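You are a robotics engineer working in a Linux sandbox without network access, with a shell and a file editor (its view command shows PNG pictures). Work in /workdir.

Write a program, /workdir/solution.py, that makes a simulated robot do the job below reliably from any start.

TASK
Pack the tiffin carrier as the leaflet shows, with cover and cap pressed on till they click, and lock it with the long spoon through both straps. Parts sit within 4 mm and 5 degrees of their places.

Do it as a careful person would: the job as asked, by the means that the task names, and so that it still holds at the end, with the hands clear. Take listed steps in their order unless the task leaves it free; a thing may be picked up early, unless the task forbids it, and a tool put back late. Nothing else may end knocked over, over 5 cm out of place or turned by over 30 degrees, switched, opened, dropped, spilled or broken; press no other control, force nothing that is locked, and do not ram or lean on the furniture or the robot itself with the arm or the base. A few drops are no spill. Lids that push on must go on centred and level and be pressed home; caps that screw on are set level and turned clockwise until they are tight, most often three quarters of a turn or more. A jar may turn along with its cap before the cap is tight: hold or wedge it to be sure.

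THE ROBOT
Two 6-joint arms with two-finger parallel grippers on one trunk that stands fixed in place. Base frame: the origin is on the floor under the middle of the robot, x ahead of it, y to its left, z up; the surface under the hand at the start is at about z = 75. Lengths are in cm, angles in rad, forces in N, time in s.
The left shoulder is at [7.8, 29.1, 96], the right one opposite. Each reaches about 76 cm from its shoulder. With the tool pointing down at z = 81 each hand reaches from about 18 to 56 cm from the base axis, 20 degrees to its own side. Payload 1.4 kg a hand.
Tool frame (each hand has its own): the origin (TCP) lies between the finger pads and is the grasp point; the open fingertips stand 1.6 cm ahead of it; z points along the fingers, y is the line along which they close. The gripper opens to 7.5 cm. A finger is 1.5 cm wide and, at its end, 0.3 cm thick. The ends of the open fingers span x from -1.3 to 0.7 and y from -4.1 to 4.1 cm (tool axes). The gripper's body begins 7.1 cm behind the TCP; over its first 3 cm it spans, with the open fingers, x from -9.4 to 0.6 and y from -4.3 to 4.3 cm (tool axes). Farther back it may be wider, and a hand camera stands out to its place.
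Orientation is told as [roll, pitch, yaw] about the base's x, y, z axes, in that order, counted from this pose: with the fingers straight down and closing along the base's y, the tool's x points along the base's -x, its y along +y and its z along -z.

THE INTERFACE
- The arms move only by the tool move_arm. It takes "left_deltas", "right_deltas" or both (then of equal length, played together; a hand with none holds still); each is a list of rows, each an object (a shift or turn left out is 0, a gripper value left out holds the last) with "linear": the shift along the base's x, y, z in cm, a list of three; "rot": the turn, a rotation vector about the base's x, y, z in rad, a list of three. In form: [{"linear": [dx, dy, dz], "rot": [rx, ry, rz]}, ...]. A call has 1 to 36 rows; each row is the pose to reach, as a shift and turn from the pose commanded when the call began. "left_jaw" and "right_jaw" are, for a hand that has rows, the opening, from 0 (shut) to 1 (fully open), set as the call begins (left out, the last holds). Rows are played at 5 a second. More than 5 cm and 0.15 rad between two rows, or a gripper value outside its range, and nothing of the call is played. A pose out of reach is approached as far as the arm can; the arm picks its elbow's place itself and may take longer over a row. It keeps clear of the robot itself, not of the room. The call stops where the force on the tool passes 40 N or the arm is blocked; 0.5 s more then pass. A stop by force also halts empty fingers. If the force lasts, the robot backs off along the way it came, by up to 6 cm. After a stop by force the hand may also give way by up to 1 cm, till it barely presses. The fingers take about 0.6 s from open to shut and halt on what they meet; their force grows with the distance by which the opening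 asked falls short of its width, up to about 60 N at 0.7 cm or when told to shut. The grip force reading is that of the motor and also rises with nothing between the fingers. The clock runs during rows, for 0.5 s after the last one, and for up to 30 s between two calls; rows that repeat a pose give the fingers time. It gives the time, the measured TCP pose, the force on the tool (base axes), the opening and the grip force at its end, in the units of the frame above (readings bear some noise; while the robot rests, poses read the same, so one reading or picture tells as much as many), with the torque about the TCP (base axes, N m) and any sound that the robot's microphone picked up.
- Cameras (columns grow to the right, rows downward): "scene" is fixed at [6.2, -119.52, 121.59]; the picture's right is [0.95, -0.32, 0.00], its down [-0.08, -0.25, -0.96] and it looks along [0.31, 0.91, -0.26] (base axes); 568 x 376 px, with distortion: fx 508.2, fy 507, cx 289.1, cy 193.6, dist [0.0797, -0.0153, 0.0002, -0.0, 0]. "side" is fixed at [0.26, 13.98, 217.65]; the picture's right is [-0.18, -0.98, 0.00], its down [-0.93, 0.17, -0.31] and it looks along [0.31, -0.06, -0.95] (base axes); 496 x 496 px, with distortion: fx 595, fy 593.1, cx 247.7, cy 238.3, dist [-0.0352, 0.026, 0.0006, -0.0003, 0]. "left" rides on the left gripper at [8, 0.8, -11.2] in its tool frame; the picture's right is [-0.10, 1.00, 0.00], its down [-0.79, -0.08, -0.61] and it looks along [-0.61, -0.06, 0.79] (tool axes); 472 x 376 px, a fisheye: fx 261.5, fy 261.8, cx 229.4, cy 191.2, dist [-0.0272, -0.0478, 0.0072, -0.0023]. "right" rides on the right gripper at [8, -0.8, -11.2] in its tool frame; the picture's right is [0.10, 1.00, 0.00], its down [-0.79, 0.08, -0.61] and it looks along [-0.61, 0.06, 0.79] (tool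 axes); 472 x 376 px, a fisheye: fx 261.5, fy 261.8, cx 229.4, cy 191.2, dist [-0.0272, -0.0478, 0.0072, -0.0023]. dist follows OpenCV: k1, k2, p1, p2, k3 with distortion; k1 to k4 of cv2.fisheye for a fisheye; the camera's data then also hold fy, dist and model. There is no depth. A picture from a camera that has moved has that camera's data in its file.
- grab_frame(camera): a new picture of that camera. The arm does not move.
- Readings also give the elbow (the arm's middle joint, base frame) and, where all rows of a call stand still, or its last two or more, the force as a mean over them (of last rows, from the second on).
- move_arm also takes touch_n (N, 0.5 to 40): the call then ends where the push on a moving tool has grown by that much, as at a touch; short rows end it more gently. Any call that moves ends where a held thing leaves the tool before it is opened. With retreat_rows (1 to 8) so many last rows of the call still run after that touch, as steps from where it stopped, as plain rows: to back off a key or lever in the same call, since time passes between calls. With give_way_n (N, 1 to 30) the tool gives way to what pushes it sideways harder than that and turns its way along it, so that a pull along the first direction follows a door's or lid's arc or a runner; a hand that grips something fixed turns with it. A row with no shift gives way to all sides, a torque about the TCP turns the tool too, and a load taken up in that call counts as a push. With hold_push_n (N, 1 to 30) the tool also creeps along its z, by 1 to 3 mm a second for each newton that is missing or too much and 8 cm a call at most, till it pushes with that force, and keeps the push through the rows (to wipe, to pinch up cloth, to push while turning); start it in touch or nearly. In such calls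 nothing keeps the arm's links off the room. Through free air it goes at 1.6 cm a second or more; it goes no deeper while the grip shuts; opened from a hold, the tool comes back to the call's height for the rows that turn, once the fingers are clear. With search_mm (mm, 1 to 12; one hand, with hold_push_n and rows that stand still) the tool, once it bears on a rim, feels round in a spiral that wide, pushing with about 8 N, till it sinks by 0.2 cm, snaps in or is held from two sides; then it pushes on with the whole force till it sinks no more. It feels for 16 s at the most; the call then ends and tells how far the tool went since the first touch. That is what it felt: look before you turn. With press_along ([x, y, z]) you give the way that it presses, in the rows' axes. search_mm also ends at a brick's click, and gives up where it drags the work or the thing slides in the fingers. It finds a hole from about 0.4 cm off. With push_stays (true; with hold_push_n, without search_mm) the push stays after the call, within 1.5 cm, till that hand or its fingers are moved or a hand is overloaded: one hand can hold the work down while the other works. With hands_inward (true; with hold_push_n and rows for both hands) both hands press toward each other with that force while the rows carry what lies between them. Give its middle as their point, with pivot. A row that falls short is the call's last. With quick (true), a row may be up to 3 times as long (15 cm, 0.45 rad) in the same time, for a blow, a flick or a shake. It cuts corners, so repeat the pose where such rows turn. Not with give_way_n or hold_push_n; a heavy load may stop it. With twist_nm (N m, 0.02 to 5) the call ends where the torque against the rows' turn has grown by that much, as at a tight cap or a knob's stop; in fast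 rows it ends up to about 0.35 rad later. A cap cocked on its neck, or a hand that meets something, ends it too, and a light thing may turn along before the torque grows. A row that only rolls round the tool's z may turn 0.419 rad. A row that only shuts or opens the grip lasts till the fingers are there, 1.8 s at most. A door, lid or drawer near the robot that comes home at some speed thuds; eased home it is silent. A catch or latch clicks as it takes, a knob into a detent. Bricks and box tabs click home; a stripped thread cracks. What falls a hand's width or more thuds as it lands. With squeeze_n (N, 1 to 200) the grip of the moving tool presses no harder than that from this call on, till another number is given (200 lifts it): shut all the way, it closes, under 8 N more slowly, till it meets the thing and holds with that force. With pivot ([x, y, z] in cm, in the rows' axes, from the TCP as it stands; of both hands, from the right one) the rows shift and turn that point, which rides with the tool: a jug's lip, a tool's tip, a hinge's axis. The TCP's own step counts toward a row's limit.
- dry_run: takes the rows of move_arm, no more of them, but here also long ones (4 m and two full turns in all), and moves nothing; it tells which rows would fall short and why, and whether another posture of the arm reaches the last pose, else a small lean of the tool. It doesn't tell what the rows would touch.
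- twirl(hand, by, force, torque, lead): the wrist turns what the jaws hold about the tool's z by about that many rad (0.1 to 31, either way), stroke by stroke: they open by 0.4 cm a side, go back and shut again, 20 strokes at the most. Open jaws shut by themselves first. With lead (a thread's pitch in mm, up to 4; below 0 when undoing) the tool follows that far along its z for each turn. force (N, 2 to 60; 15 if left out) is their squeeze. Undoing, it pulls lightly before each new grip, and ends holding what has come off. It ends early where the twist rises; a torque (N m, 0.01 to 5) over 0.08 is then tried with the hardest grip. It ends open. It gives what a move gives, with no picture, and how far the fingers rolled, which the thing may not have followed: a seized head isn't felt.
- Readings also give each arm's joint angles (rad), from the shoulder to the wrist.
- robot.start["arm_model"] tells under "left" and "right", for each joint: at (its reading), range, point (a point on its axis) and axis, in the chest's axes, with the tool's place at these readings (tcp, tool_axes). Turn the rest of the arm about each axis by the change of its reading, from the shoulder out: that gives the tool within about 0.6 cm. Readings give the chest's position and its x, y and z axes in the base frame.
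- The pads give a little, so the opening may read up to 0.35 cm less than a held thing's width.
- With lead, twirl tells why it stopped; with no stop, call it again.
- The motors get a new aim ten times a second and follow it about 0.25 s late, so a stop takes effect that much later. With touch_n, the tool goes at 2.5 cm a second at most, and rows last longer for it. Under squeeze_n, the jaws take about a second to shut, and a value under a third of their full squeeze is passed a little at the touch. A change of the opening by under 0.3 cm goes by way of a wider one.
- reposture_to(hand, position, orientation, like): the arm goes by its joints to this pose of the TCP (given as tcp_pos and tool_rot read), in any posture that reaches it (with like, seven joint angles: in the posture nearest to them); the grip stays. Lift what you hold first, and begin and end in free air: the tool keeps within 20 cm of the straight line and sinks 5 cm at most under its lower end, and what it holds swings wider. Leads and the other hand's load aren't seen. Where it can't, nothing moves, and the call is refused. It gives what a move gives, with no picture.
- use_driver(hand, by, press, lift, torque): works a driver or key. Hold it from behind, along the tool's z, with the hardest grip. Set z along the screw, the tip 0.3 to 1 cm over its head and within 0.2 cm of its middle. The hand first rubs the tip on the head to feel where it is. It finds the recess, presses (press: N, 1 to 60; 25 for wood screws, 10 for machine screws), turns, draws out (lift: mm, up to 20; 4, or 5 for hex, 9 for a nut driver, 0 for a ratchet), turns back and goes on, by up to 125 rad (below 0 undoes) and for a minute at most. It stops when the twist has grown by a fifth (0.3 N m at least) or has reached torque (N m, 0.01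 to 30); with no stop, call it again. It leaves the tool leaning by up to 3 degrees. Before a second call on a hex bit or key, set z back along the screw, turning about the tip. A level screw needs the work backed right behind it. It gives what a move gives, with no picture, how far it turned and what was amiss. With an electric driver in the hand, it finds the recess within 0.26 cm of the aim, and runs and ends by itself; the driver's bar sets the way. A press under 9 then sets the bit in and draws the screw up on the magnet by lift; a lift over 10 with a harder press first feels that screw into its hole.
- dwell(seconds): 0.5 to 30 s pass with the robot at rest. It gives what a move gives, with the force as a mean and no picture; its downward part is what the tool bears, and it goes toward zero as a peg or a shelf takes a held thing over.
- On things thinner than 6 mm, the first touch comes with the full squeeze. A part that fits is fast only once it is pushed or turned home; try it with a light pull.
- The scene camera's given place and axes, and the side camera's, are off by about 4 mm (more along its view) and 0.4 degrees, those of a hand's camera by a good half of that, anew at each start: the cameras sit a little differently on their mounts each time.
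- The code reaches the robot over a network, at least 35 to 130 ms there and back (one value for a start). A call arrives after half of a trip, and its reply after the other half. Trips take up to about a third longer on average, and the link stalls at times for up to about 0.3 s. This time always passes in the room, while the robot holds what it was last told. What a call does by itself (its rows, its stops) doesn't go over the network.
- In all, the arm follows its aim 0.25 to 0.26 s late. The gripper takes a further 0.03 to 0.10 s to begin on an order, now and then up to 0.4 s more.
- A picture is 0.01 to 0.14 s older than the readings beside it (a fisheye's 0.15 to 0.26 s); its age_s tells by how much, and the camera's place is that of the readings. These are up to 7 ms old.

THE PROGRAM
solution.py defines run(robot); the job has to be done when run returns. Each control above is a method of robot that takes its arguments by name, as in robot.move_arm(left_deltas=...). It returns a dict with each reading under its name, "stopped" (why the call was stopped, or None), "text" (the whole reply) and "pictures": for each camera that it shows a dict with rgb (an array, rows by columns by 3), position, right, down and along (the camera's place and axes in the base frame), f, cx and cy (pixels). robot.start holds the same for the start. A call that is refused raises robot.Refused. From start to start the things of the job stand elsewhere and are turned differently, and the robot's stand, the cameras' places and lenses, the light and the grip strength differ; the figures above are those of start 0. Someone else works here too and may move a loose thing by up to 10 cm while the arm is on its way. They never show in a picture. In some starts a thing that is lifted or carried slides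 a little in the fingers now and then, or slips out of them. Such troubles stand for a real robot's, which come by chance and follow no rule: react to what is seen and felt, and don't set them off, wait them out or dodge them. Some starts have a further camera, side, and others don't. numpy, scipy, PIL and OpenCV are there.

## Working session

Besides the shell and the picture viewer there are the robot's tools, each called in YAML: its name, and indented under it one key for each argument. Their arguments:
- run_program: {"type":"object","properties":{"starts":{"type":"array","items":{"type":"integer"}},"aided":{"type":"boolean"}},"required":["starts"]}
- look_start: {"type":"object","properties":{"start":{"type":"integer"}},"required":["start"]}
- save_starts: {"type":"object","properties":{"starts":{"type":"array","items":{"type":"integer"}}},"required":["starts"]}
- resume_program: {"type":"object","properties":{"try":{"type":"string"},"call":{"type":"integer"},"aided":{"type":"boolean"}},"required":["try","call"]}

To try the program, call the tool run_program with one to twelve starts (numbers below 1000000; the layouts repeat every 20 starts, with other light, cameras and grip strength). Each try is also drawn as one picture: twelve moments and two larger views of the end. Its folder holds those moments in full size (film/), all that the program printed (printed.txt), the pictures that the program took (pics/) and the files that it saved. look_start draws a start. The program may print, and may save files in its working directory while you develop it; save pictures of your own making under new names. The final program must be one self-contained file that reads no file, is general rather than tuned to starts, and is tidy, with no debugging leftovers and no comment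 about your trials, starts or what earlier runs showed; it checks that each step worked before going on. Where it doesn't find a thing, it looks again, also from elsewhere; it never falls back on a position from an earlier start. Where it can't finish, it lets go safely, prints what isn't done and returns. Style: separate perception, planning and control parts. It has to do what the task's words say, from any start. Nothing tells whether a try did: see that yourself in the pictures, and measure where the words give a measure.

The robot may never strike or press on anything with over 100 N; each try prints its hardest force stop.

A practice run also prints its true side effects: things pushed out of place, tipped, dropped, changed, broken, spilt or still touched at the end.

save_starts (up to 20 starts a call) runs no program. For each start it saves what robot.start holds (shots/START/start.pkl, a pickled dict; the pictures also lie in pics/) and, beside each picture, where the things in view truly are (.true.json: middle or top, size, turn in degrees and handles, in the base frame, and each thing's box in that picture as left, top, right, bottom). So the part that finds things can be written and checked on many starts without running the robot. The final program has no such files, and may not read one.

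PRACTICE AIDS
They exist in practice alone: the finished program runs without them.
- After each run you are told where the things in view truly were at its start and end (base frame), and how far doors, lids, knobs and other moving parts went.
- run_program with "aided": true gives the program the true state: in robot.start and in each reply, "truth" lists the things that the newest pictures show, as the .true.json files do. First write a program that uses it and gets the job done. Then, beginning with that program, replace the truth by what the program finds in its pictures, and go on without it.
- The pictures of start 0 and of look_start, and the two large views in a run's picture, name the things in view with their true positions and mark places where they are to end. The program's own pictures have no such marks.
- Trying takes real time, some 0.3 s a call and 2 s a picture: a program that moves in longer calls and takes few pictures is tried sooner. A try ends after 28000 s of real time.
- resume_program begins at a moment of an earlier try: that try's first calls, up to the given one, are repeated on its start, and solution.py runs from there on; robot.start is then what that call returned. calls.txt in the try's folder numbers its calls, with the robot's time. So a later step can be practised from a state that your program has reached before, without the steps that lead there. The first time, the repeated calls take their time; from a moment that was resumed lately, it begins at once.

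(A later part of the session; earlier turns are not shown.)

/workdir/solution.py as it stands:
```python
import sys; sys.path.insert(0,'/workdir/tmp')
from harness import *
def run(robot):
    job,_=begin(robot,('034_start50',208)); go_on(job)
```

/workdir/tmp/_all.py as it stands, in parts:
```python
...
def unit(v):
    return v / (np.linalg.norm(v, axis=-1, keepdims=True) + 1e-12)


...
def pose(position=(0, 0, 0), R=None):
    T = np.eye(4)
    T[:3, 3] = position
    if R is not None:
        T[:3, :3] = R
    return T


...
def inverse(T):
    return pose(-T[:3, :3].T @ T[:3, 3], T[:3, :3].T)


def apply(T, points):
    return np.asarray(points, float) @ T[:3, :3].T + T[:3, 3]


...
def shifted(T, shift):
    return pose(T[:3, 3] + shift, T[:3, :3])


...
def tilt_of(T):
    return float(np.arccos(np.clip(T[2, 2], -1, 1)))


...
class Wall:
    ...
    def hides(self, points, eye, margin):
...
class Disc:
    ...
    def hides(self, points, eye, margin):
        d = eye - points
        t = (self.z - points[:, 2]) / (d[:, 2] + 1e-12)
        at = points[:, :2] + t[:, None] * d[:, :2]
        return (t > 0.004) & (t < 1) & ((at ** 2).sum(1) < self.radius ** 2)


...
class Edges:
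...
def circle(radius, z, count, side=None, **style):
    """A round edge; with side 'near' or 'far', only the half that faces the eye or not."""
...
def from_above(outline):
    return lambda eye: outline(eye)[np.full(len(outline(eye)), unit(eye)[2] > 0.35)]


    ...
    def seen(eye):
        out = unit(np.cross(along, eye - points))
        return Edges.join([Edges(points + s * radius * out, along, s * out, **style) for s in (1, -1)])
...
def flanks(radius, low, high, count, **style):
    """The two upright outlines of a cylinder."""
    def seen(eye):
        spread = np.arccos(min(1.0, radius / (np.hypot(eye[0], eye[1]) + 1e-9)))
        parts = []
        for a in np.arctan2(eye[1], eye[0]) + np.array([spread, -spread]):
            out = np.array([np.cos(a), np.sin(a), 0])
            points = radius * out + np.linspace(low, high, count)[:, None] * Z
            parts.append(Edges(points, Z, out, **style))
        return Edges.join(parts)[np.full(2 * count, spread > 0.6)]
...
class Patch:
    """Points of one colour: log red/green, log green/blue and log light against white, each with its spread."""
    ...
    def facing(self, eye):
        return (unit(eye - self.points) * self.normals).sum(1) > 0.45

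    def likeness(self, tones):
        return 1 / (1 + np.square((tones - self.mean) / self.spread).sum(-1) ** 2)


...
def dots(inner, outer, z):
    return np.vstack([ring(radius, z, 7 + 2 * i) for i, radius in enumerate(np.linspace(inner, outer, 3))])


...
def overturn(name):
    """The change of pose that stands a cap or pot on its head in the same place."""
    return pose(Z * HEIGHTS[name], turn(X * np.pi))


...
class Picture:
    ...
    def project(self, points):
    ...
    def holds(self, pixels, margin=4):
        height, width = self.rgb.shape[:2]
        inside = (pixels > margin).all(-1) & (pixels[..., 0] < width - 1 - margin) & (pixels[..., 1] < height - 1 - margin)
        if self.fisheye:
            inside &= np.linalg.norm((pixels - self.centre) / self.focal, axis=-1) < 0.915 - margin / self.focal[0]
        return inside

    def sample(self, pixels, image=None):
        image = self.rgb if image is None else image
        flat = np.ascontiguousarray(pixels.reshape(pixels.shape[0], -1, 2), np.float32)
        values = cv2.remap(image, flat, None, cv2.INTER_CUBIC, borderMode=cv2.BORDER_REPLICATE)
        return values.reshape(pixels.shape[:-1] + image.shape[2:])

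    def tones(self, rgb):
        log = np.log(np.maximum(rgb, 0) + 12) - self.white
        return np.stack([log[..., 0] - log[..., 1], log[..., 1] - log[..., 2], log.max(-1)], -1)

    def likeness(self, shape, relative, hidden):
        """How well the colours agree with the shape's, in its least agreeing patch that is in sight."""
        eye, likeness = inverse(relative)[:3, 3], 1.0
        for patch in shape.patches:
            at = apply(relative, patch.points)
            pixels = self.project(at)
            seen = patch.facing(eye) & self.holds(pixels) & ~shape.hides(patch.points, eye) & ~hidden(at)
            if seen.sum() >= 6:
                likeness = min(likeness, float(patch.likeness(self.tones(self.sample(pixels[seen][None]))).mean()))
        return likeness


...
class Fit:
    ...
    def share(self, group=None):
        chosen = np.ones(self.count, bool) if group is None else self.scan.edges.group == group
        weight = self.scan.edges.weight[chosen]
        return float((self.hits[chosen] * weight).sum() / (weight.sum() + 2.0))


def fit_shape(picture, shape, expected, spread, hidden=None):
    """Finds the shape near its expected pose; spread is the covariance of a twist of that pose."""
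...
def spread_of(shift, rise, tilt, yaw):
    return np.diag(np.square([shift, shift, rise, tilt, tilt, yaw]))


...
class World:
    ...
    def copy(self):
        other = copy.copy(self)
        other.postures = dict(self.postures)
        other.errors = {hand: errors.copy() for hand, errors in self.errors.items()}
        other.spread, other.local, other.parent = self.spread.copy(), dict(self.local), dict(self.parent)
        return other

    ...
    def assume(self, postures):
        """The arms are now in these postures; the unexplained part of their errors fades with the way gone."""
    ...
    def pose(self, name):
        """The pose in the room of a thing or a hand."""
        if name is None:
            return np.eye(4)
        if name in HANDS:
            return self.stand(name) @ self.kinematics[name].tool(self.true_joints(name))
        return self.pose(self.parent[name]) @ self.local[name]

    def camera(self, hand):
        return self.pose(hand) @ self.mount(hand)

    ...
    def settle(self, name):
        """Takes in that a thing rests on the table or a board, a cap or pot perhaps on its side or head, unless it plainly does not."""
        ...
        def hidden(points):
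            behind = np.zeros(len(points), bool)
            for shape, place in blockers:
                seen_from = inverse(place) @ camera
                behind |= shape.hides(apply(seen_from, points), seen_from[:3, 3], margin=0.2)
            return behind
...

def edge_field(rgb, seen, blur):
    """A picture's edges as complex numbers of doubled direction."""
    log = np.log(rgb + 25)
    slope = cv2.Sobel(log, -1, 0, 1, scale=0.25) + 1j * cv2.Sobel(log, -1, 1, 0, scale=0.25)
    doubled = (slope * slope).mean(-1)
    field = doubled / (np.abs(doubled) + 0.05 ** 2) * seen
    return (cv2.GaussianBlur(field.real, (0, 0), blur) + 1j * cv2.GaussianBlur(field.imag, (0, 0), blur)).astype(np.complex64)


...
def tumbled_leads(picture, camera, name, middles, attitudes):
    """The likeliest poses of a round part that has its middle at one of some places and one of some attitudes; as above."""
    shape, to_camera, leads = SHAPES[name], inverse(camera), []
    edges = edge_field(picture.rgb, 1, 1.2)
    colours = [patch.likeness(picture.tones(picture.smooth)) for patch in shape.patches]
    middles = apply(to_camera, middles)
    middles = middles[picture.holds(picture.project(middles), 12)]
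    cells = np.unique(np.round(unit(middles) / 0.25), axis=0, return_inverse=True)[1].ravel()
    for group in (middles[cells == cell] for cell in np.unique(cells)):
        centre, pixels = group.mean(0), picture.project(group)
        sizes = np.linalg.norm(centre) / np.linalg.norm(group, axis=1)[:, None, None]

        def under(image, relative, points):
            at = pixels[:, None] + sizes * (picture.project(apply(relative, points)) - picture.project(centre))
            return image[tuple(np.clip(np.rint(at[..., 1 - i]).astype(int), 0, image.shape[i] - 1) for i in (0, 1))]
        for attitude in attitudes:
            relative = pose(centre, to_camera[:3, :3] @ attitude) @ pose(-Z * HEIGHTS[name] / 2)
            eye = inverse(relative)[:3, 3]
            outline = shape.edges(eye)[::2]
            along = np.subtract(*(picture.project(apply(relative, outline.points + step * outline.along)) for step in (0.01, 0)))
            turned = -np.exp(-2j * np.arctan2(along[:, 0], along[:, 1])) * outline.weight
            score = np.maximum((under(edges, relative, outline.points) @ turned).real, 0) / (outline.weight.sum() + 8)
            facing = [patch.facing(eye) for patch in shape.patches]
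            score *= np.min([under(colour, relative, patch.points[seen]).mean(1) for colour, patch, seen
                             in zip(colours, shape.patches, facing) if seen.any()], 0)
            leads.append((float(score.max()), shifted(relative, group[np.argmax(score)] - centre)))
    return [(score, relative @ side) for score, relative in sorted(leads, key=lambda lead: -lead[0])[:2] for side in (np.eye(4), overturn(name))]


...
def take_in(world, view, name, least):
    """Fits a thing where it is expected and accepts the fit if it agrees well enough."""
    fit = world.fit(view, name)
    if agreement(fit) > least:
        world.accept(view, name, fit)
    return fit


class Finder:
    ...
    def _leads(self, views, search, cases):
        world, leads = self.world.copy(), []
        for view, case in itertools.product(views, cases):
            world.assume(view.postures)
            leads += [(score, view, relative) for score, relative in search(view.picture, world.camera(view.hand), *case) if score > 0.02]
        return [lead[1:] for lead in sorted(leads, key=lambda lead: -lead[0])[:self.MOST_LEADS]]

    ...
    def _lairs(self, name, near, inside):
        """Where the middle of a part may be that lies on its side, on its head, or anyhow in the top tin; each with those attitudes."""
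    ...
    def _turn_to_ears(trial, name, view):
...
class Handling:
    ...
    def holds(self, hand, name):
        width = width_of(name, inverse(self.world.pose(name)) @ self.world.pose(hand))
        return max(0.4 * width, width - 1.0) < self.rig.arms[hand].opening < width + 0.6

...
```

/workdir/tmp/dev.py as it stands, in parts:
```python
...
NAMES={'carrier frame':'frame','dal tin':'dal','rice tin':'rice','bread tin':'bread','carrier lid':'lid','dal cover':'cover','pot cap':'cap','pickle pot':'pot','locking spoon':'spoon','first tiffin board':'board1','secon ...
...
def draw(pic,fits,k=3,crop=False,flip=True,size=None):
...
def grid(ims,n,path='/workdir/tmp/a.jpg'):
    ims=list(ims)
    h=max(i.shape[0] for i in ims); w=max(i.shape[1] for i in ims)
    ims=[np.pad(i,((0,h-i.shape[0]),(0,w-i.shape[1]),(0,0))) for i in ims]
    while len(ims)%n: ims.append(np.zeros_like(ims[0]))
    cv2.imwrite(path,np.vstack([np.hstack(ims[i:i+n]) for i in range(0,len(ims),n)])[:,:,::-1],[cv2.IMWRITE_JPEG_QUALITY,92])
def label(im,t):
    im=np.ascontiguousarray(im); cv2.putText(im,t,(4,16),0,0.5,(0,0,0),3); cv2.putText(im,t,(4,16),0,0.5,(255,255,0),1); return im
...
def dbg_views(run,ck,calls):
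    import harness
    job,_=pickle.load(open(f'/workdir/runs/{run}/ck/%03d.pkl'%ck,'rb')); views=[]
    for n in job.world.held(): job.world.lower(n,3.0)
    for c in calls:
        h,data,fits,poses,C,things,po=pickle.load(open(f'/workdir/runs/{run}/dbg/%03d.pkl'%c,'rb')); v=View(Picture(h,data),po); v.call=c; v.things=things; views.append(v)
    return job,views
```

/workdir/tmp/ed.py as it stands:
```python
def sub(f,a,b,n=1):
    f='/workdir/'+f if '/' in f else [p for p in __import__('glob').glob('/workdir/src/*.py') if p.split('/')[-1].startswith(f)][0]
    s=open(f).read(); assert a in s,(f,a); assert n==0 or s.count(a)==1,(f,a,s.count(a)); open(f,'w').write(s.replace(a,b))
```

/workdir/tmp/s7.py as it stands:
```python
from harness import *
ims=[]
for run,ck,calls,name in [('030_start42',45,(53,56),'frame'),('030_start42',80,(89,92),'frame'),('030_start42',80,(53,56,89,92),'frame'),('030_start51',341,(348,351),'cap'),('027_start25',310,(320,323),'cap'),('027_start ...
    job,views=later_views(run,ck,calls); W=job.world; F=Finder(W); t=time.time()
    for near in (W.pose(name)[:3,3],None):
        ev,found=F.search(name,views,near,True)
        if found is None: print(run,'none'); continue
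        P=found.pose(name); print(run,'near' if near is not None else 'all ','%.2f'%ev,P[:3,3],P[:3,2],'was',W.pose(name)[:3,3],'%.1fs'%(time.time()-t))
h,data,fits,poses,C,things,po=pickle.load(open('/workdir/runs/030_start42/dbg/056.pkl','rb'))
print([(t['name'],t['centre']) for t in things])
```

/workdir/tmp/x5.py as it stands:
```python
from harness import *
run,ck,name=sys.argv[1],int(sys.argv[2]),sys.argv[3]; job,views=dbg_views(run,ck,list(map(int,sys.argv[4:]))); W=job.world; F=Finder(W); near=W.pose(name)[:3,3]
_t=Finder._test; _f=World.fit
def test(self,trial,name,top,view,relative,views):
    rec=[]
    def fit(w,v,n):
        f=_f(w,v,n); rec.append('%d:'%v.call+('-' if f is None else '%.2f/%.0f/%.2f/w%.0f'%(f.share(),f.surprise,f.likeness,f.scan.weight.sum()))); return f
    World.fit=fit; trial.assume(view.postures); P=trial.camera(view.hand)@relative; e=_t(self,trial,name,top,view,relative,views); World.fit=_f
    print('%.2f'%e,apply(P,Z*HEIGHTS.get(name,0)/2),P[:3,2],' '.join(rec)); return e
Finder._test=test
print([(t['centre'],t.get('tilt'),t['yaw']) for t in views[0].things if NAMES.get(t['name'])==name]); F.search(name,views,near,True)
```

```bash
cd /workdir/tmp; export OMP_NUM_THREADS=1 OPENBLAS_NUM_THREADS=1; cat > x6.py <<'EOF'
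from harness import *
run,ck=sys.argv[1],int(sys.argv[2]); job,views=dbg_views(run,ck,list(map(int,sys.argv[3:]))); W=job.world; ims=[]
t=[t for t in views[0].things if NAMES.get(t['name'])=='pot'][0]; print(t)
ax=np.array([-0.41,0.91,0]); R=np.stack([np.cross(Z,ax),Z,ax],1); R[:,0]=np.cross(R[:,1],R[:,2])
P=pose(np.array(t['centre'])-ax*POT_HEIGHT/2,R)
for v in views:
    w=W.copy(); w.assume(v.postures)
    for n in ('board1','cap'): take_in(w,v,n,0.7)
    w.put('pot',P,spread_of(0.15,0.15,0.05,0.001)); f=w.fit(v,'pot')
    if f is None: continue
    print(v.call,'%.2f'%f.share(),f.count,(w.camera(v.hand)@f.relative)[:3,3],(w.camera(v.hand)@f.relative)[:3,2])
    ims.append(label(draw(v.picture,[f],k=8,crop=True,size=330),'%d %.2f'%(v.call,f.share())))
grid(ims,4)
EOF
python x6.py 035_start50 248 252 255 261 264 270 274 281 284
```

```text
{'name': 'pickle pot', 'centre': [45.7, 14.1, 77.6], 'size': [3.6, 3.6, 2.6], 'yaw': 114.0, 'tilt': 90, 'foot_top_z': [75.4, 79.7]}
252 0.49 40 [46.17 13.03 77.59] [-0.39  0.92  0.03]
255 0.17 84 [45.99 13.21 77.62] [-0.39  0.92  0.07]
261 0.51 42 [46.03 12.78 77.54] [-0.38  0.92  0.04]
264 0.18 84 [46.25 12.91 77.65] [-0.45  0.89 -0.01]
270 0.15 85 [45.69 12.96 77.62] [-0.43  0.9  -0.02]
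274 0.55 28 [46.02 13.07 77.62] [-0.36  0.93 -0.05]
281 0.45 40 [45.83 13.15 77.7 ] [-0.42  0.9   0.01]
284 0.45 40 [46.16 12.83 77.56] [-0.46  0.88 -0.02]
```

View /workdir/tmp/a.jpg

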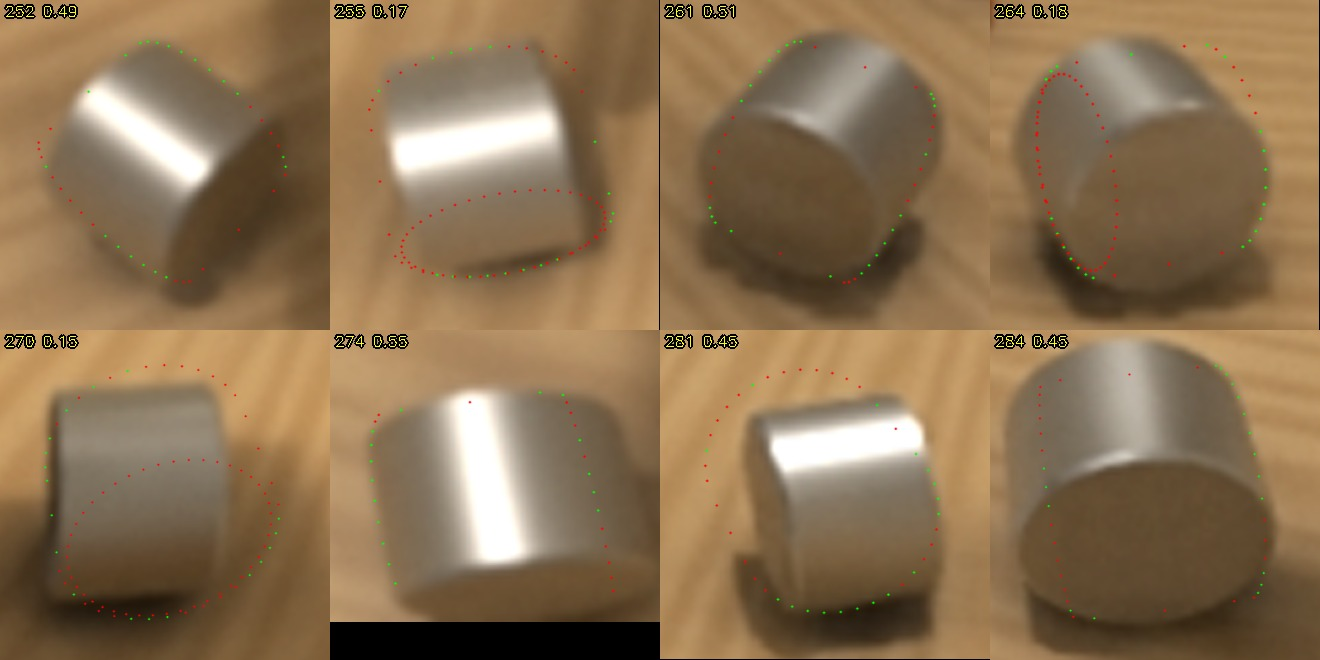

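```bash
cd /workdir/tmp; export OMP_NUM_THREADS=1 OPENBLAS_NUM_THREADS=1; sed -i 's/ax=np.array(\[-0.41,0.91,0\])/ax=np.array([0.91,0.41,0])/; s/0.15,0.15,0.05,0.001/0.25,0.25,0.15,0.001/' x6.py; python x6.py 035_start50 248 252 255 261 264 270 274 281 284
```

```text
{'name': 'pickle pot', 'centre': [45.7, 14.1, 77.6], 'size': [3.6, 3.6, 2.6], 'yaw': 114.0, 'tilt': 90, 'foot_top_z': [75.4, 79.7]}
252 0.71 42 [44.58 13.61 77.5 ] [ 0.93  0.36 -0.02]
255 0.75 36 [44.55 13.67 77.71] [0.9  0.43 0.01]
261 0.88 42 [44.59 13.66 77.53] [ 0.91  0.41 -0.02]
264 0.90 41 [44.58 13.65 77.54] [ 0.92  0.39 -0.  ]
270 0.78 40 [44.51 13.63 77.57] [0.9  0.43 0.03]
274 0.86 28 [44.54 13.61 77.54] [ 0.92  0.38 -0.03]
281 0.89 41 [44.56 13.61 77.56] [ 0.9   0.43 -0.02]
284 0.87 42 [44.58 13.63 77.57] [ 0.92  0.39 -0.01]
```

View /workdir/tmp/a.jpg

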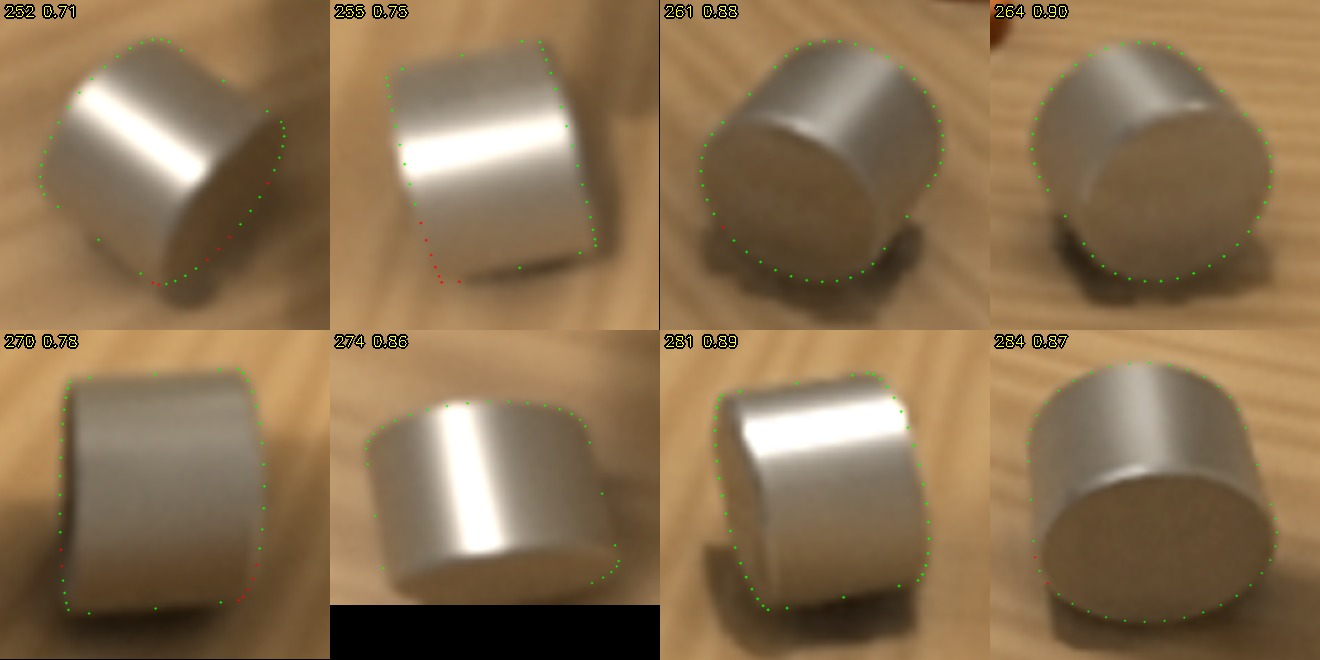

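```bash
cd /workdir/tmp; export OMP_NUM_THREADS=1 OPENBLAS_NUM_THREADS=1; cat > x7.py <<'EOF'
from harness import *
job,views=dbg_views('035_start50',248,[252,255,261,264,270,274,281,284]); W=job.world; F=Finder(W); near=W.pose('pot')[:3,3]
ax=np.array([0.91,0.41,0]); c=np.array([45.72,14.12,77.6])
for v in views:
    w=W.copy(); w.assume(v.postures); C=w.camera(v.hand); pic=v.picture
    places,att=F._lairs('pot',near,False)[0]
    good=tumbled_leads(pic,C,'pot',places[np.linalg.norm(places-c,axis=1)<1.2],[a for a in att if a[:,2]@ax>0.9])
    t=time.time(); al=tumbled_leads(pic,C,'pot',places,att)
    P=C@good[0][1]; sh=SHAPES['pot']; eye=inverse(good[0][1])[:3,3]; s=''
    for p in sh.patches:
        k=p.facing(eye)
        if k.any():
            T=pic.tones(pic.sample(pic.project(apply(good[0][1],p.points[k]))[None]))[0]; s+=' %s %.2f'%(np.median(T,0),p.likeness(T).mean())
    print(v.call,'right %.3f'%good[0][0],s,'| best',['%.3f %s %s'%(a,apply(C@r,Z*1.27)[:2],(C@r)[:2,2]) for a,r in al[::2]],'%.1fs'%(time.time()-t))
EOF
python x7.py
```

```text
252 right 0.138  [ 0.03  0.06 -0.4 ] 0.92 | best ['0.230 [36.4  2.4] [ 0.98 -0.2 ]', '0.229 [47.2 13.2] [-0.56  0.83]'] 0.5s
255 right 0.141  [ 0.03  0.05 -0.3 ] 0.86 | best ['0.253 [54.4 -5.2] [-0.83 -0.56]', '0.241 [45.6 14.4] [-0.56  0.83]'] 0.5s
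261 right 0.108  [ 0.18  0.27 -0.49] 0.47 [ 0.04  0.05 -0.31] 0.99 | best ['0.224 [32.  24.8] [-0.98  0.2 ]', '0.216 [36.4  8. ] [0.98 0.2 ]'] 0.5s
264 right 0.194  [ 0.15  0.22 -0.45] 0.73 [-0.    0.01 -0.15] 0.96 | best ['0.187 [32. 26.] [-0.98  0.2 ]', '0.178 [46. 14.] [0.98 0.2 ]'] 0.5s
270 right 0.152  [ 0.04  0.06 -0.44] 0.89 | best ['0.234 [37.6 16. ] [-0.98 -0.2 ]', '0.221 [37.6 16.8] [0.98 0.2 ]'] 0.4s
274 right 0.139  [ 0.03  0.07 -0.39] 0.91 | best ['0.352 [63.6 19.2] [-0.83  0.56]', '0.180 [45.6 14. ] [0.83 0.56]'] 0.4s
281 right 0.148  [ 0.06  0.1  -0.4 ] 0.70 | best ['0.201 [64.   7.2] [0.56 0.83]', '0.190 [64.4  7.2] [-0.2   0.98]'] 0.4s
284 right 0.102  [ 0.16  0.28 -0.67] 0.48 [ 0.02  0.06 -0.43] 0.98 | best ['0.190 [45.6 14. ] [-0.98 -0.2 ]', '0.163 [45.6 14. ] [ 0.56 -0.83]'] 0.4s
```

```bash
cd /workdir/tmp; export OMP_NUM_THREADS=1 OPENBLAS_NUM_THREADS=1; cat > e.py <<'EOF'
from ed import sub
sub('c_', """    outlines = can(POT_RADIUS, 0, POT_HEIGHT - 0.07, 36, weight=0.5, group=REST) + [from_above(circle(1.65, POT_HEIGHT, 44, colour=RED))]
""", """    style = dict(weight=0.5, group=REST)
    outlines = [end(POT_RADIUS, POT_HEIGHT - 0.07, 1, 36, **style), end(POT_RADIUS, 0, -1, 36, 0.4, **style),
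                flanks(POT_RADIUS, 0.25, POT_HEIGHT - 0.3, 6, **style), from_above(circle(1.65, POT_HEIGHT, 44, colour=RED))]
""")
sub('c_', """Patch(dots(0.3, 1.4, 0), SHADES['mirror'], -Z),""", """Patch(dots(0.3, 1.4, 0), SHADES['mirrored floor'], -Z),""")
sub('c_', """'mirror': [(0.04, 0.08, -0.35), (0.2, 0.25, 1.1)]}""", """'mirror': [(0.04, 0.08, -0.35), (0.2, 0.25, 1.1)], 'mirrored floor': [(0.09, 0.15, -0.45), (0.24, 0.34, 1.1)]}""")
EOF
python e.py; cat > x7.py <<'EOF'
from harness import *
def rough(picture, camera, name, middles, attitudes, soft, mode):
    shape, to_camera, leads = SHAPES[name], inverse(camera), []
    log = np.log(picture.rgb + 25)
    slope = cv2.Sobel(log, -1, 0, 1, scale=0.25) + 1j * cv2.Sobel(log, -1, 1, 0, scale=0.25)
    doubled = (slope * slope).mean(-1); field = doubled / (np.abs(doubled) + soft ** 2)
    edges=(cv2.GaussianBlur(field.real, (0, 0), 1.2) + 1j * cv2.GaussianBlur(field.imag, (0, 0), 1.2)).astype(np.complex64)
    colours = [patch.likeness(picture.tones(picture.smooth)) for patch in shape.patches]
    middles = apply(to_camera, middles)
    middles = middles[picture.holds(picture.project(middles), 12)]
    cells = np.unique(np.round(unit(middles) / 0.25), axis=0, return_inverse=True)[1].ravel()
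    for group in (middles[cells == cell] for cell in np.unique(cells)):
        centre, pixels = group.mean(0), picture.project(group)
        sizes = np.linalg.norm(centre) / np.linalg.norm(group, axis=1)[:, None, None]
        def under(image, relative, points):
            at = pixels[:, None] + sizes * (picture.project(apply(relative, points)) - picture.project(centre))
            return image[tuple(np.clip(np.rint(at[..., 1 - i]).astype(int), 0, image.shape[i] - 1) for i in (0, 1))]
        for attitude in attitudes:
            relative = pose(centre, to_camera[:3, :3] @ attitude) @ pose(-Z * HEIGHTS[name] / 2)
            eye = inverse(relative)[:3, 3]
            outline = shape.edges(eye)[::2]
            along = np.subtract(*(picture.project(apply(relative, outline.points + step * outline.along)) for step in (0.01, 0)))
            turned = -np.exp(-2j * np.arctan2(along[:, 0], along[:, 1])) * outline.weight
            vals=(under(edges, relative, outline.points) * turned).real
            if mode==0: score = np.maximum(vals.sum(1), 0) / (outline.weight.sum() + 8)
            else:
                sect=(np.arctan2(along[:,0],along[:,1])%np.pi/np.pi*3).astype(int)%3
                score=np.prod([np.maximum(vals[:,sect==k].sum(1),0)/(outline.weight[sect==k].sum()+2)+0.02 for k in range(3)],0)**(1/3)
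            facing = [patch.facing(eye) for patch in shape.patches]
            score *= np.min([under(colour, relative, patch.points[seen]).mean(1) for colour, patch, seen in zip(colours, shape.patches, facing) if seen.any()], 0)
            leads.append((float(score.max()), shifted(relative, group[np.argmax(score)] - centre)))
    return sorted(leads,key=lambda l:-l[0])
job,views=dbg_views('035_start50',248,[252,255,261,264,270,274,281,284]); W=job.world; F=Finder(W); near=W.pose('pot')[:3,3]
ax=np.array([0.91,0.41,0]); c=np.array([45.72,14.12,77.6])
for soft,mode in itertools.product((0.05,0.03,0.018),(0,1)):
  ranks=[]
  for v in views:
    w=W.copy(); w.assume(v.postures); C=w.camera(v.hand); pic=v.picture
    places,att=F._lairs('pot',near,False)[0]
    L=rough(pic,C,'pot',places,att,soft,mode)
    r=[i for i,(s,rel) in enumerate(L) if np.linalg.norm(apply(C@rel,Z*1.27)-c)<0.9 and abs((C@rel)[:3,2]@ax)>0.93]
    ranks.append(r[0] if r else None)
  print(soft,mode,ranks,len(L))
EOF
python x7.py
```

```text
0.05 0 [37, 7, 1, 0, 0, 12, None, 0] 496
0.05 1 [14, 14, 3, 0, 0, 10, 41, 0] 496
0.03 0 [17, 3, 2, 0, 0, 10, None, 0] 496
0.03 1 [8, 7, 2, 0, 0, 8, 44, 0] 496
0.018 0 [11, 3, 1, 0, 1, 7, None, 0] 496
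0.018 1 [4, 5, 2, 0, 0, 5, None, 0] 496
```

```bash
cd /workdir/tmp; export OMP_NUM_THREADS=1 OPENBLAS_NUM_THREADS=1; cat > e.py <<'EOF'
from ed import sub
sub('g_', """def edge_field(rgb, seen, blur):
    \"\"\"A picture's edges as complex numbers of doubled direction.\"\"\"""", """def edge_field(rgb, seen, blur, faint=0.05):
    \"\"\"A picture's edges as complex numbers of doubled direction; a faint one counts half.\"\"\"""")
sub('g_', "(np.abs(doubled) + 0.05 ** 2) * seen", "(np.abs(doubled) + faint ** 2) * seen")
sub('g_', "edge_field(picture.rgb, 1, 1.2)", "edge_field(picture.rgb, 1, 1.2, 0.02)")
sub('g_', """    return [(score, relative @ side) for score, relative in sorted(leads, key=lambda lead: -lead[0])[:2] for side in (np.eye(4), overturn(name))]
""", """    fits = [fit_shape(picture, shape, relative, spread_of(0.2, 0.2, 0.12, 0.001)) for _, relative in foremost(leads, 20)]
    leads = [(fit.share() * min(1.0, picture.likeness(shape, fit.relative) / 0.4), fit.relative) for fit in filter(None, fits)]
    return [(score, relative @ side) for score, relative in foremost(leads, 2) for side in (np.eye(4), overturn(name))]


def foremost(leads, count):
    return sorted(leads, key=lambda lead: -lead[0])[:count]
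""")
sub('g_', "return [lead[1:] for lead in sorted(leads, key=lambda lead: -lead[0])[:self.MOST_LEADS]]", "return [lead[1:] for lead in foremost(leads, self.MOST_LEADS)]")
sub('d_', """    def likeness(self, shape, relative, hidden):""", """    def likeness(self, shape, relative, hidden=None):""")
sub('d_', """ & ~shape.hides(patch.points, eye) & ~hidden(at)
""", """ & ~shape.hides(patch.points, eye)
            if hidden is not None:
                seen &= ~hidden(at)
""")
EOF
python e.py; for c in "252 255" "252 255 261" "261 264" "270 274" "281 284"; do echo "-- $c"; python x5.py 035_start50 248 pot $c | grep -v "^0.00" | cut -c1-170; done
```

```text
-- 252 255
[([45.7, 14.1, 77.6], 90, 114.0)]
0.06 [45.73 14.27 77.68] [0.9  0.44 0.01] 255:0.78/1/0.86/w20 252:0.37/3/0.91/w31
0.09 [45.73 14.27 77.68] [-0.9  -0.44 -0.01] 255:0.82/1/0.86/w20 252:0.43/19/0.93/w68
-0.02 [36.18  2.48 76.84] [-1.    0.01  0.01] 252:0.56/1/1.00/w23 255:0.26/3/1.00/w12
0.02 [45.47 14.19 77.1 ] [-0.06 -0.16 -0.98] 252:0.57/0/0.81/w29 255:0.42/2/0.78/w29
   search pot 0.09 (array([46.57, 15.15, 78.52]), array([-0.93, -0.38,  0.01]))
-- 252 255 261
[([45.7, 14.1, 77.6], 90, 114.0)]
0.53 [45.7  14.   77.61] [0.91 0.4  0.08] 261:0.87/0/0.92/w31 255:0.72/2/0.88/w20 252:0.62/1/0.93/w31
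-0.04 [45.73 14.27 77.68] [0.9  0.44 0.01] 255:0.78/1/0.86/w20 252:0.37/3/0.91/w31 261:0.34/1/0.69/w29
-0.50 [45.73 14.27 77.68] [-0.9  -0.44 -0.01] 255:0.82/1/0.86/w20 252:0.43/19/0.93/w68 261:0.13/1/0.49/w68
-0.41 [32.95 17.55 76.99] [ 0.97 -0.19  0.13] 261:0.70/0/0.93/w22 252:- 255:0.16/2/0.60/w68
-0.01 [32.95 17.55 76.99] [-0.97  0.19 -0.13] 261:0.72/1/0.94/w28 252:- 255:0.25/0/0.62/w31
0.10 [64.91  7.78 76.3 ] [ 0.02 -0.01 -1.  ] 261:0.65/0/0.92/w23 255:0.45/3/0.82/w24 252:0.58/1/0.83/w10
0.10 [64.99 16.87 76.35] [-0.17  0.02 -0.98] 261:0.64/0/0.99/w22 255:0.50/1/0.87/w26 252:-
-0.52 [64.99 16.87 76.35] [ 0.17 -0.02  0.98] 261:0.66/0/0.99/w17 255:0.21/0/0.11/w57 252:-
   search pot 0.53 (array([44.51, 13.65, 77.58]), array([0.92, 0.38, 0.  ]))
-- 261 264
[([45.7, 14.1, 77.6], 90, 114.0)]
0.60 [45.8  14.09 77.56] [0.89 0.45 0.07] 264:0.88/0/0.97/w31 261:0.86/1/0.92/w31
0.59 [45.7  14.   77.61] [0.91 0.4  0.08] 261:0.87/0/0.92/w31 264:0.86/1/0.98/w29
0.10 [65.72 14.57 76.34] [ 0.08  0.06 -0.99] 264:0.73/0/0.97/w14 261:0.50/1/0.70/w21
-0.20 [65.72 14.57 76.34] [-0.08 -0.06  0.99] 264:0.58/1/0.97/w31 261:0.32/3/0.31/w47
0.02 [59.26 14.77 77.1 ] [ 0.02 -0.03 -1.  ] 264:0.69/0/0.69/w12 261:0.45/1/0.36/w25
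-0.37 [59.26 14.77 77.1 ] [-0.02  0.03  1.  ] 264:0.60/6/0.97/w27 261:0.15/1/0.75/w55
   search pot 0.60 (array([44.62, 13.54, 77.58]), array([0.9 , 0.43, 0.  ]))
-- 270 274
[([45.7, 14.1, 77.6], 90, 114.0)]
0.35 [45.66 14.08 77.46] [0.9  0.44 0.03] 270:0.82/0/0.85/w22 274:0.77/1/0.90/w23
0.35 [45.66 14.08 77.46] [-0.9  -0.44 -0.03] 270:0.77/0/0.85/w28 274:0.62/6/0.91/w42
0.37 [45.65 14.02 77.67] [0.91 0.42 0.01] 274:0.81/0/0.90/w23 270:0.81/2/0.85/w22
0.32 [45.65 14.02 77.67] [-0.91 -0.42 -0.01] 274:0.64/0/0.91/w41 270:0.70/1/0.85/w28
0.37 [45.57 14.22 77.58] [0.95 0.33 0.  ] 270:0.80/0/0.83/w23 274:0.78/1/0.91/w24
0.37 [45.57 14.22 77.58] [-0.95 -0.33 -0.  ] 270:0.77/0/0.83/w28 274:0.64/6/0.91/w42
0.05 [64.92  7.84 76.56] [ 0.16 -0.07 -0.99] 274:0.61/0/0.97/w13 270:0.49/3/0.74/w23
   search pot 0.37 (array([44.5 , 13.58, 77.59]), array([0.91, 0.42, 0.  ]))
-- 281 284
[([45.7, 14.1, 77.6], 90, 114.0)]
0.18 [45.94 13.66 77.83] [ 0.98 -0.    0.21] 281:0.91/1/0.72/w24 284:0.39/1/0.91/w30
-0.29 [45.94 13.66 77.83] [-0.98  0.   -0.21] 281:0.79/0/0.73/w30 284:0.18/1/0.53/w68
0.54 [45.74 14.07 77.54] [0.9  0.44 0.06] 284:0.87/0/0.93/w30 281:0.81/3/0.72/w29
0.36 [45.74 14.07 77.54] [-0.9  -0.44 -0.06] 284:0.55/0/0.54/w67 281:0.89/1/0.72/w23
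0.56 [45.68 14.08 77.58] [0.92 0.38 0.07] 284:0.88/0/0.93/w30 281:0.83/4/0.73/w29
0.37 [45.68 14.08 77.58] [-0.92 -0.38 -0.07] 284:0.56/0/0.54/w68 281:0.90/1/0.72/w23
-0.46 [45.93 12.67 77.69] [-0.97 -0.24  0.1 ] 281:0.73/1/0.63/w24 284:0.12/0/0.46/w68
0.09 [45.67 15.12 77.15] [ 0.08 -0.12 -0.99] 281:0.72/1/0.87/w29 284:0.37/0/0.53/w30
   search pot 0.56 (array([44.55, 13.55, 77.58]), array([0.91, 0.42, 0.  ]))
```

```bash
cd /workdir/tmp; export OMP_NUM_THREADS=1 OPENBLAS_NUM_THREADS=1; cat > e.py <<'EOF'
from ed import sub
sub('g_', """            self._turn_to_ears(trial, name, view)
        evidence = 0.0""", """            self._turn_to_ears(trial, name, view)
        elif tilt_of(place) > 0.2:
            trial.settle(name)
        evidence = 0.0""")
EOF
python e.py; for c in "252 255" "252 255 261" "261 264" "270 274" "281 284" "291 295" "301 304" "333 336"; do python x5.py 035_start50 248 pot $c | tail -1 | cut -c1-170; done; python s7.py | cut -c1-150 | grep -v "^   search"
```

```text
   search pot 0.27 (array([44.52, 13.62, 77.6 ]), array([0.91, 0.42, 0.  ]))
   search pot 0.56 (array([44.58, 13.59, 77.6 ]), array([ 0.91,  0.42, -0.  ]))
   search pot 0.57 (array([44.64, 13.6 , 77.59]), array([ 0.92,  0.4 , -0.  ]))
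   search pot 0.37 (array([44.4 , 13.57, 77.59]), array([0.9 , 0.43, 0.  ]))
   search pot 0.56 (array([44.61, 13.57, 77.59]), array([ 0.91,  0.41, -0.  ]))
   search pot 0.42 (array([44.6 , 13.59, 77.59]), array([0.92, 0.38, 0.  ]))
   search pot 0.20 (array([62.34,  7.04, 78.11]), array([-0.27, -0.01, -0.96]))
   search pot 0.12 (array([30.14, -2.41, 76.8 ]), array([0.99, 0.14, 0.  ]))
030_start42 near 0.29 [57.9   0.01 75.  ] [0. 0. 1.] was [54.54  4.07 75.01] 2.8s
030_start42 all  0.29 [57.9   0.01 75.  ] [0. 0. 1.] was [54.54  4.07 75.01] 5.5s
030_start42 near 0.31 [35.79 15.67 75.01] [-0.   -0.01  1.  ] was [39.34  5.28 75.46] 2.3s
030_start42 all  0.31 [35.79 15.67 75.01] [-0.   -0.01  1.  ] was [39.34  5.28 75.46] 4.7s
030_start42 near 0.40 [ 39.97 -11.74  75.65] [0. 0. 1.] was [39.34  5.28 75.46] 5.1s
030_start42 all  0.23 [ 40.44 -14.36  75.76] [ 0. -0.  1.] was [39.34  5.28 75.46] 10.2s
030_start51 near 1.57 [49.6  43.11 75.93] [-0. -0. -1.] was [49.38 34.56 75.  ] 2.5s
030_start51 all  1.57 [49.6  43.11 75.93] [-0. -0. -1.] was [49.38 34.56 75.  ] 5.6s
027_start25 near 1.22 [37.32 -6.13 86.13] [ 0.14 -0.95 -0.28] was [37.03 -3.18 75.  ] 3.8s
027_start25 all  1.22 [37.32 -6.13 86.13] [ 0.14 -0.95 -0.28] was [37.03 -3.18 75.  ] 8.6s
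027_start30 near 0.81 [ 41.61 -14.94  86.02] [ 0.03 -0.4   0.91] was [ 41.81 -13.41  75.  ] 4.1s
027_start30 all  0.81 [ 41.61 -14.94  86.02] [ 0.03 -0.4   0.91] was [ 41.81 -13.41  75.  ] 9.3s
027_start30 near 0.99 [ 43.66 -13.4   86.03] [ 0.64 -0.69 -0.33] was [ 41.63 -15.06  86.04] 3.9s
027_start30 all  0.99 [ 43.66 -13.4   86.03] [ 0.64 -0.69 -0.33] was [ 41.63 -15.06  86.04] 8.8s
025_start24 near 1.28 [60.53 15.5  76.79] [-0.97 -0.25 -0.  ] was [53.33 30.69 75.  ] 3.3s
025_start24 all  1.28 [60.53 15.5  76.79] [-0.97 -0.25 -0.  ] was [53.33 30.69 75.  ] 7.2s
[('carrier frame', [48.0, 5.4, 82.6]), ('dal tin', [41.9, 23.4, 77.8]), ('rice tin', [39.6, -10.8, 77.8]), ('bread tin', [40.2, 48.0, 77.8]), ('pickle
```

```bash
cd /workdir/tmp; cat devsol.sh; ./devsol.sh 035_start50 248; cat ../solution.py; ls ../runs/035_start50/ck; head -3 ../runs/035_start50/calls.txt | cut -c1-150
```

```text
#!/bin/bash
# devsol.sh  [RUN CALL]
if [ -z "$1" ]; then
cat > /workdir/solution.py <<F
import sys; sys.path.insert(0,'/workdir/tmp')
from harness import *
def run(robot):
    job,_=begin(robot); job.run()
F
else
cat > /workdir/solution.py <<F
import sys; sys.path.insert(0,'/workdir/tmp')
from harness import *
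def run(robot):
    job,_=begin(robot,('$1',$2)); go_on(job)
F
fi
import sys; sys.path.insert(0,'/workdir/tmp')
from harness import *
def run(robot):
    job,_=begin(robot,('035_start50',248)); go_on(job)
208.pkl
238.pkl
248.pkl
386.pkl
522.pkl
661.pkl
782.pkl
899.pkl
908.pkl
1 4.4 s move_arm
2 9.4 s move_arm
3 9.5 s grab_frame
```

resume_program:
  try: "035_start50"
  call: 248
  aided: true

```text
start 50: the program ran to its end; ended at 1001 s after 260 calls; force stops 0; side effects: none; picture: runs/036_start50/film.png
truly, at the start (base frame, cm): carrier frame middle [45.2, -17.0, 82.6], turned -145.0 degrees; dal tin middle [43.4, 0.1, 77.8], turned -75.0 degrees; rice tin middle [43.0, -34.9, 77.8], turned -136.0 degrees; bread tin middle [42.6, 23.2, 77.8], turned 48.0 degrees; pickle pot middle [62.7, 29.7, 76.3], turned 117.0 degrees; carrier lid middle [41.3, -51.9, 77.8], turned -54.0 degrees; locking spoon middle [58.0, -43.0, 76.9], turned -92.0 degrees; dal cover middle [57.1, 3.2, 76.5], turned -90.0 degrees; pot cap middle [54.9, 19.7, 76.3], turned 175.0 degrees; second tiffin board middle [51.9, -44.9, 76.0], turned -92.0 degrees; first tiffin board middle [50.6, 11.7, 75.4], turned -90.0 degrees
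truly, at the end (base frame, cm): carrier frame middle [41.6, -15.4, 82.6], turned -89.0 degrees; dal tin middle [41.5, -15.3, 77.4], turned -89.0 degrees; rice tin middle [41.5, -15.4, 81.4], turned -89.0 degrees; bread tin middle [41.5, -15.3, 85.4], turned -89.0 degrees; carrier lid middle [41.5, -15.3, 89.4], turned -89.0 degrees; locking spoon middle [41.6, -16.9, 88.3], turned -90.0 degrees; dal cover middle [41.5, -15.3, 78.4], turned -120.0 degrees; pot cap middle [41.6, -15.4, 86.2], turned 131.0 degrees; toothpick holder middle [42.8, -66.1, 76.4], turned -46.0 degrees; holder cap middle [40.4, -68.4, 76.4], turned -49.0 degrees; second tiffin board middle [51.9, -44.9, 76.0], turned -92.0 degrees
Taking it up again: stopped in row 28 (right hand): the held thing left the tool; the commanded pose is now the measured one
The carrier is packed and locked.
```

```bash
cd /workdir/tmp; cat gt.sh; grep -E "==|!!|search" ../runs/036_start50/calls.log | cut -c1-170 | head -50
```

```text
#!/bin/bash
# gt.sh RUN NAME : compact story of a part
awk "/== pick $2/{f=1} f{print} /== seated $2/{f=0}" /workdir/runs/$1/calls.log | grep -v " look " | sed -E 's/ sd \[[^]]*\]//; s/ +/ /g' | cut -c1-${W:-130} | awk '/ (move|repo) /{m=$0; next} /^ [a-z]* \[/{ if ($1!="held" && $1!="sunk") {split(m,a,"[][]"); print a[1] "F[" a[4] "]" $0} else print; next} {print}'
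   search pot 0.30 (array([44.51, 13.6 , 77.6 ]), array([0.91, 0.4 , 0.  ]))
   search pot 0.55 (array([44.53, 13.63, 77.6 ]), array([ 0.91,  0.41, -0.  ]))
   search pot 0.84 (array([44.56, 13.62, 77.6 ]), array([0.9 , 0.43, 0.  ]))
== locate pot True [44.56 13.62 77.6 ] [0.9  0.43 0.  ]
== pick pot left 2.0 ('odd', 2.0, 3.6, array([-0., -0., -1.]))
== down pot [45.55 15.4  76.93] tilt 0.68 cost 4.7
   search pot 1.25 (array([45.69, 15.68, 75.75]), array([ 0., -0.,  1.]))
== locate pot True [45.69 15.68 75.75] [ 0. -0.  1.]
== pick pot right 2.9 final
== seated pot [0.04 0.21 0.38] 0.004 [0.  0.  8.8]
== pick cap left 3.2 final
== seated cap [ 0.1  -0.06  1.91] 0.014 [ 0.   0.  10.7]
== pick lid right 0.8 final
== seated lid [-0.07 -0.04 12.32] 0.002 [-0.1   0.1  12.45]
== pick spoon right 3.5 final
!! TROUBLE stopped in row 28 (right hand): the held thing left the tool; the commanded pose is now the measured one
   search spoon 0.97 (array([ 45.08, -33.18,  75.99]), array([-0.03,  0.04,  1.  ]))
== locate spoon True [ 45.08 -33.18  75.99] [-0.03  0.04  1.  ]
== pick spoon right 7.1 final
== seated spoon [ 1.42 -0.07 13.64] 0.009 [ 0.   -1.5   1.95]
```

View /workdir/runs/036_start50/film.png

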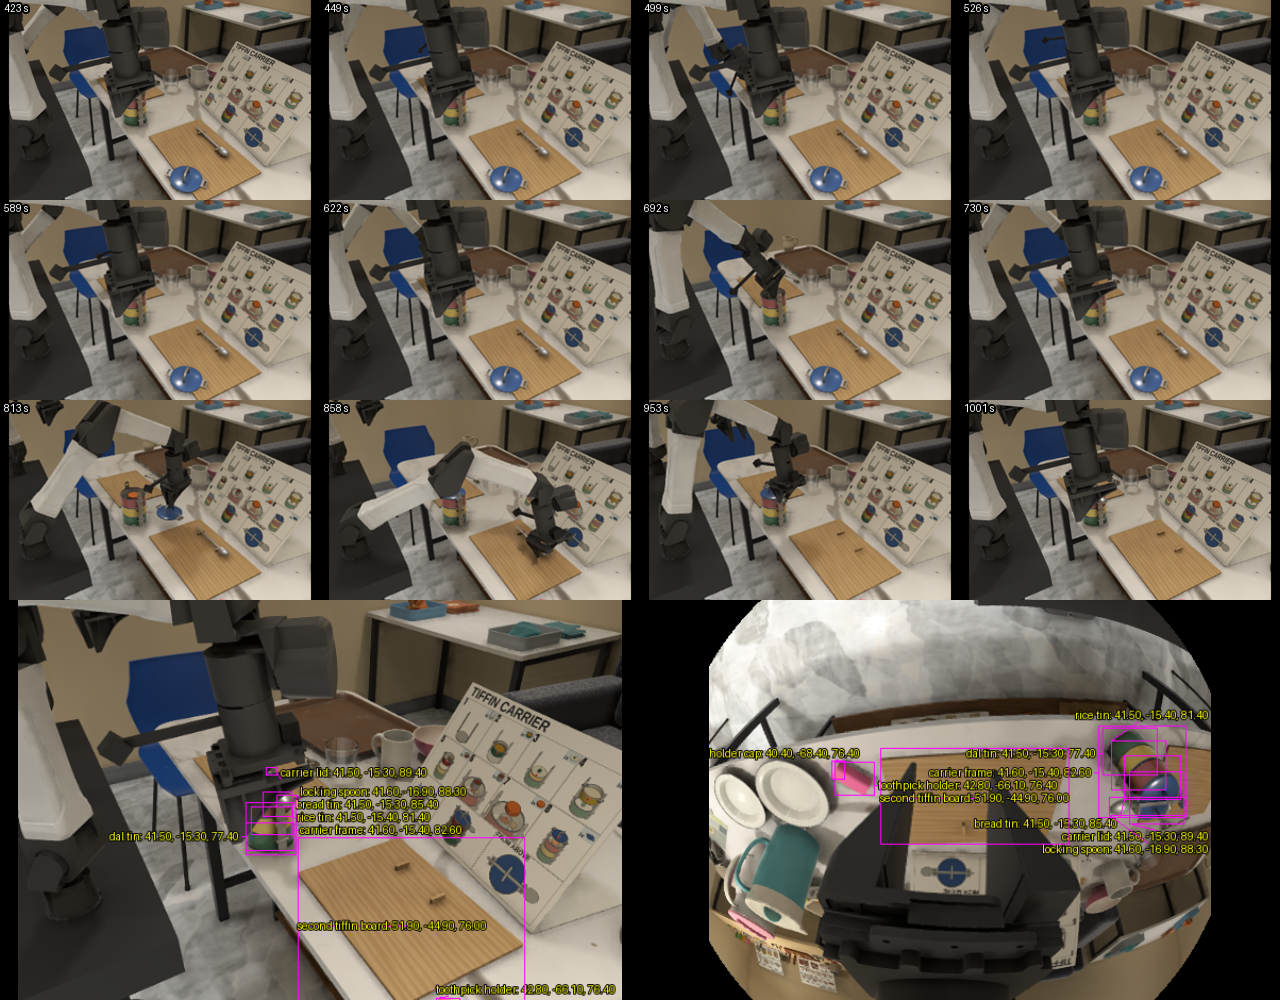

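```bash
cd /workdir/tmp; ./devsol.sh 034_start58 271
```

```text
(no output)
```

resume_program:
  try: "034_start58"
  call: 271
  aided: true

```text
start 58: the program ran to its end; ended at 1251 s after 429 calls; force stops 0; side effects: none; picture: runs/037_start58/film.png
truly, at the start (base frame, cm): carrier frame middle [49.9, -12.4, 82.6], turned -92.0 degrees; dal tin middle [33.6, 12.6, 77.8], turned 30.0 degrees; rice tin middle [37.6, -27.1, 77.8], turned -95.0 degrees; bread tin middle [33.0, 30.4, 77.8], turned 74.0 degrees; pickle pot middle [42.5, -2.7, 76.3], turned -168.0 degrees; carrier lid middle [36.2, -46.8, 77.8], turned -95.0 degrees; locking spoon middle [48.7, -37.9, 76.9], turned -95.0 degrees; dal cover middle [32.6, -12.5, 75.7], turned 148.0 degrees; pot cap middle [47.6, 26.6, 76.3], turned 58.0 degrees; first tiffin board middle [40.5, 17.6, 75.4], turned -91.0 degrees; second tiffin board middle [42.5, -39.4, 76.0], turned -95.0 degrees; tumbler middle [58.0, 4.5, 79.6], turned -90.0 degrees; teaspoon middle [54.5, 18.0, 75.7], turned -84.0 degrees; leaflet middle [71.6, -34.6, 88.3], turned -93.0 degrees
truly, at the end (base frame, cm): carrier frame middle [35.2, -10.2, 82.6], turned -68.0 degrees; dal tin middle [35.1, -10.1, 77.4], turned -68.0 degrees; rice tin middle [35.1, -10.2, 81.4], turned -68.0 degrees; bread tin middle [35.1, -10.2, 85.4], turned -68.0 degrees; pickle pot middle [35.1, -10.2, 85.1], turned 121.0 degrees; carrier lid middle [36.2, -46.8, 77.8], turned -95.0 degrees; locking spoon middle [48.7, -37.9, 76.9], turned -95.0 degrees; dal cover middle [35.1, -10.1, 78.4], turned -145.0 degrees; pot cap middle [47.0, -20.4, 75.5], turned 143.0 degrees; toothpick holder middle [32.8, -61.1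, 76.4], turned -46.0 degrees; holder cap middle [30.4, -63.4, 76.4], turned -49.0 degrees; second tiffin board middle [42.5, -39.4, 76.0], turned -95.0 degrees; curry plate middle [34.6, -76.7, 76.4], turned -50.0 degrees; first tiffin board middle [40.5, 17.6, 75.4], turned -91.0 degrees
Taking it up again: no way to go on was found
Taking it up again: the cap does not go in
Taking it up again: the cap does not go in
Taking it up again: the cap does not go in
Taking it up again: the cap does not go in
Taking it up again: no way to go on was found
Taking it up again: no way to go on was found
Taking it up again: no way to go on was found
Taking it up again: no way to go on was found
Taking it up again: no way to go on was found
Taking it up again: no way to go on was found
Taking it up again: no way to go on was found
Stopped: no way to go on was found
Not done: cap, lid, spoon
```

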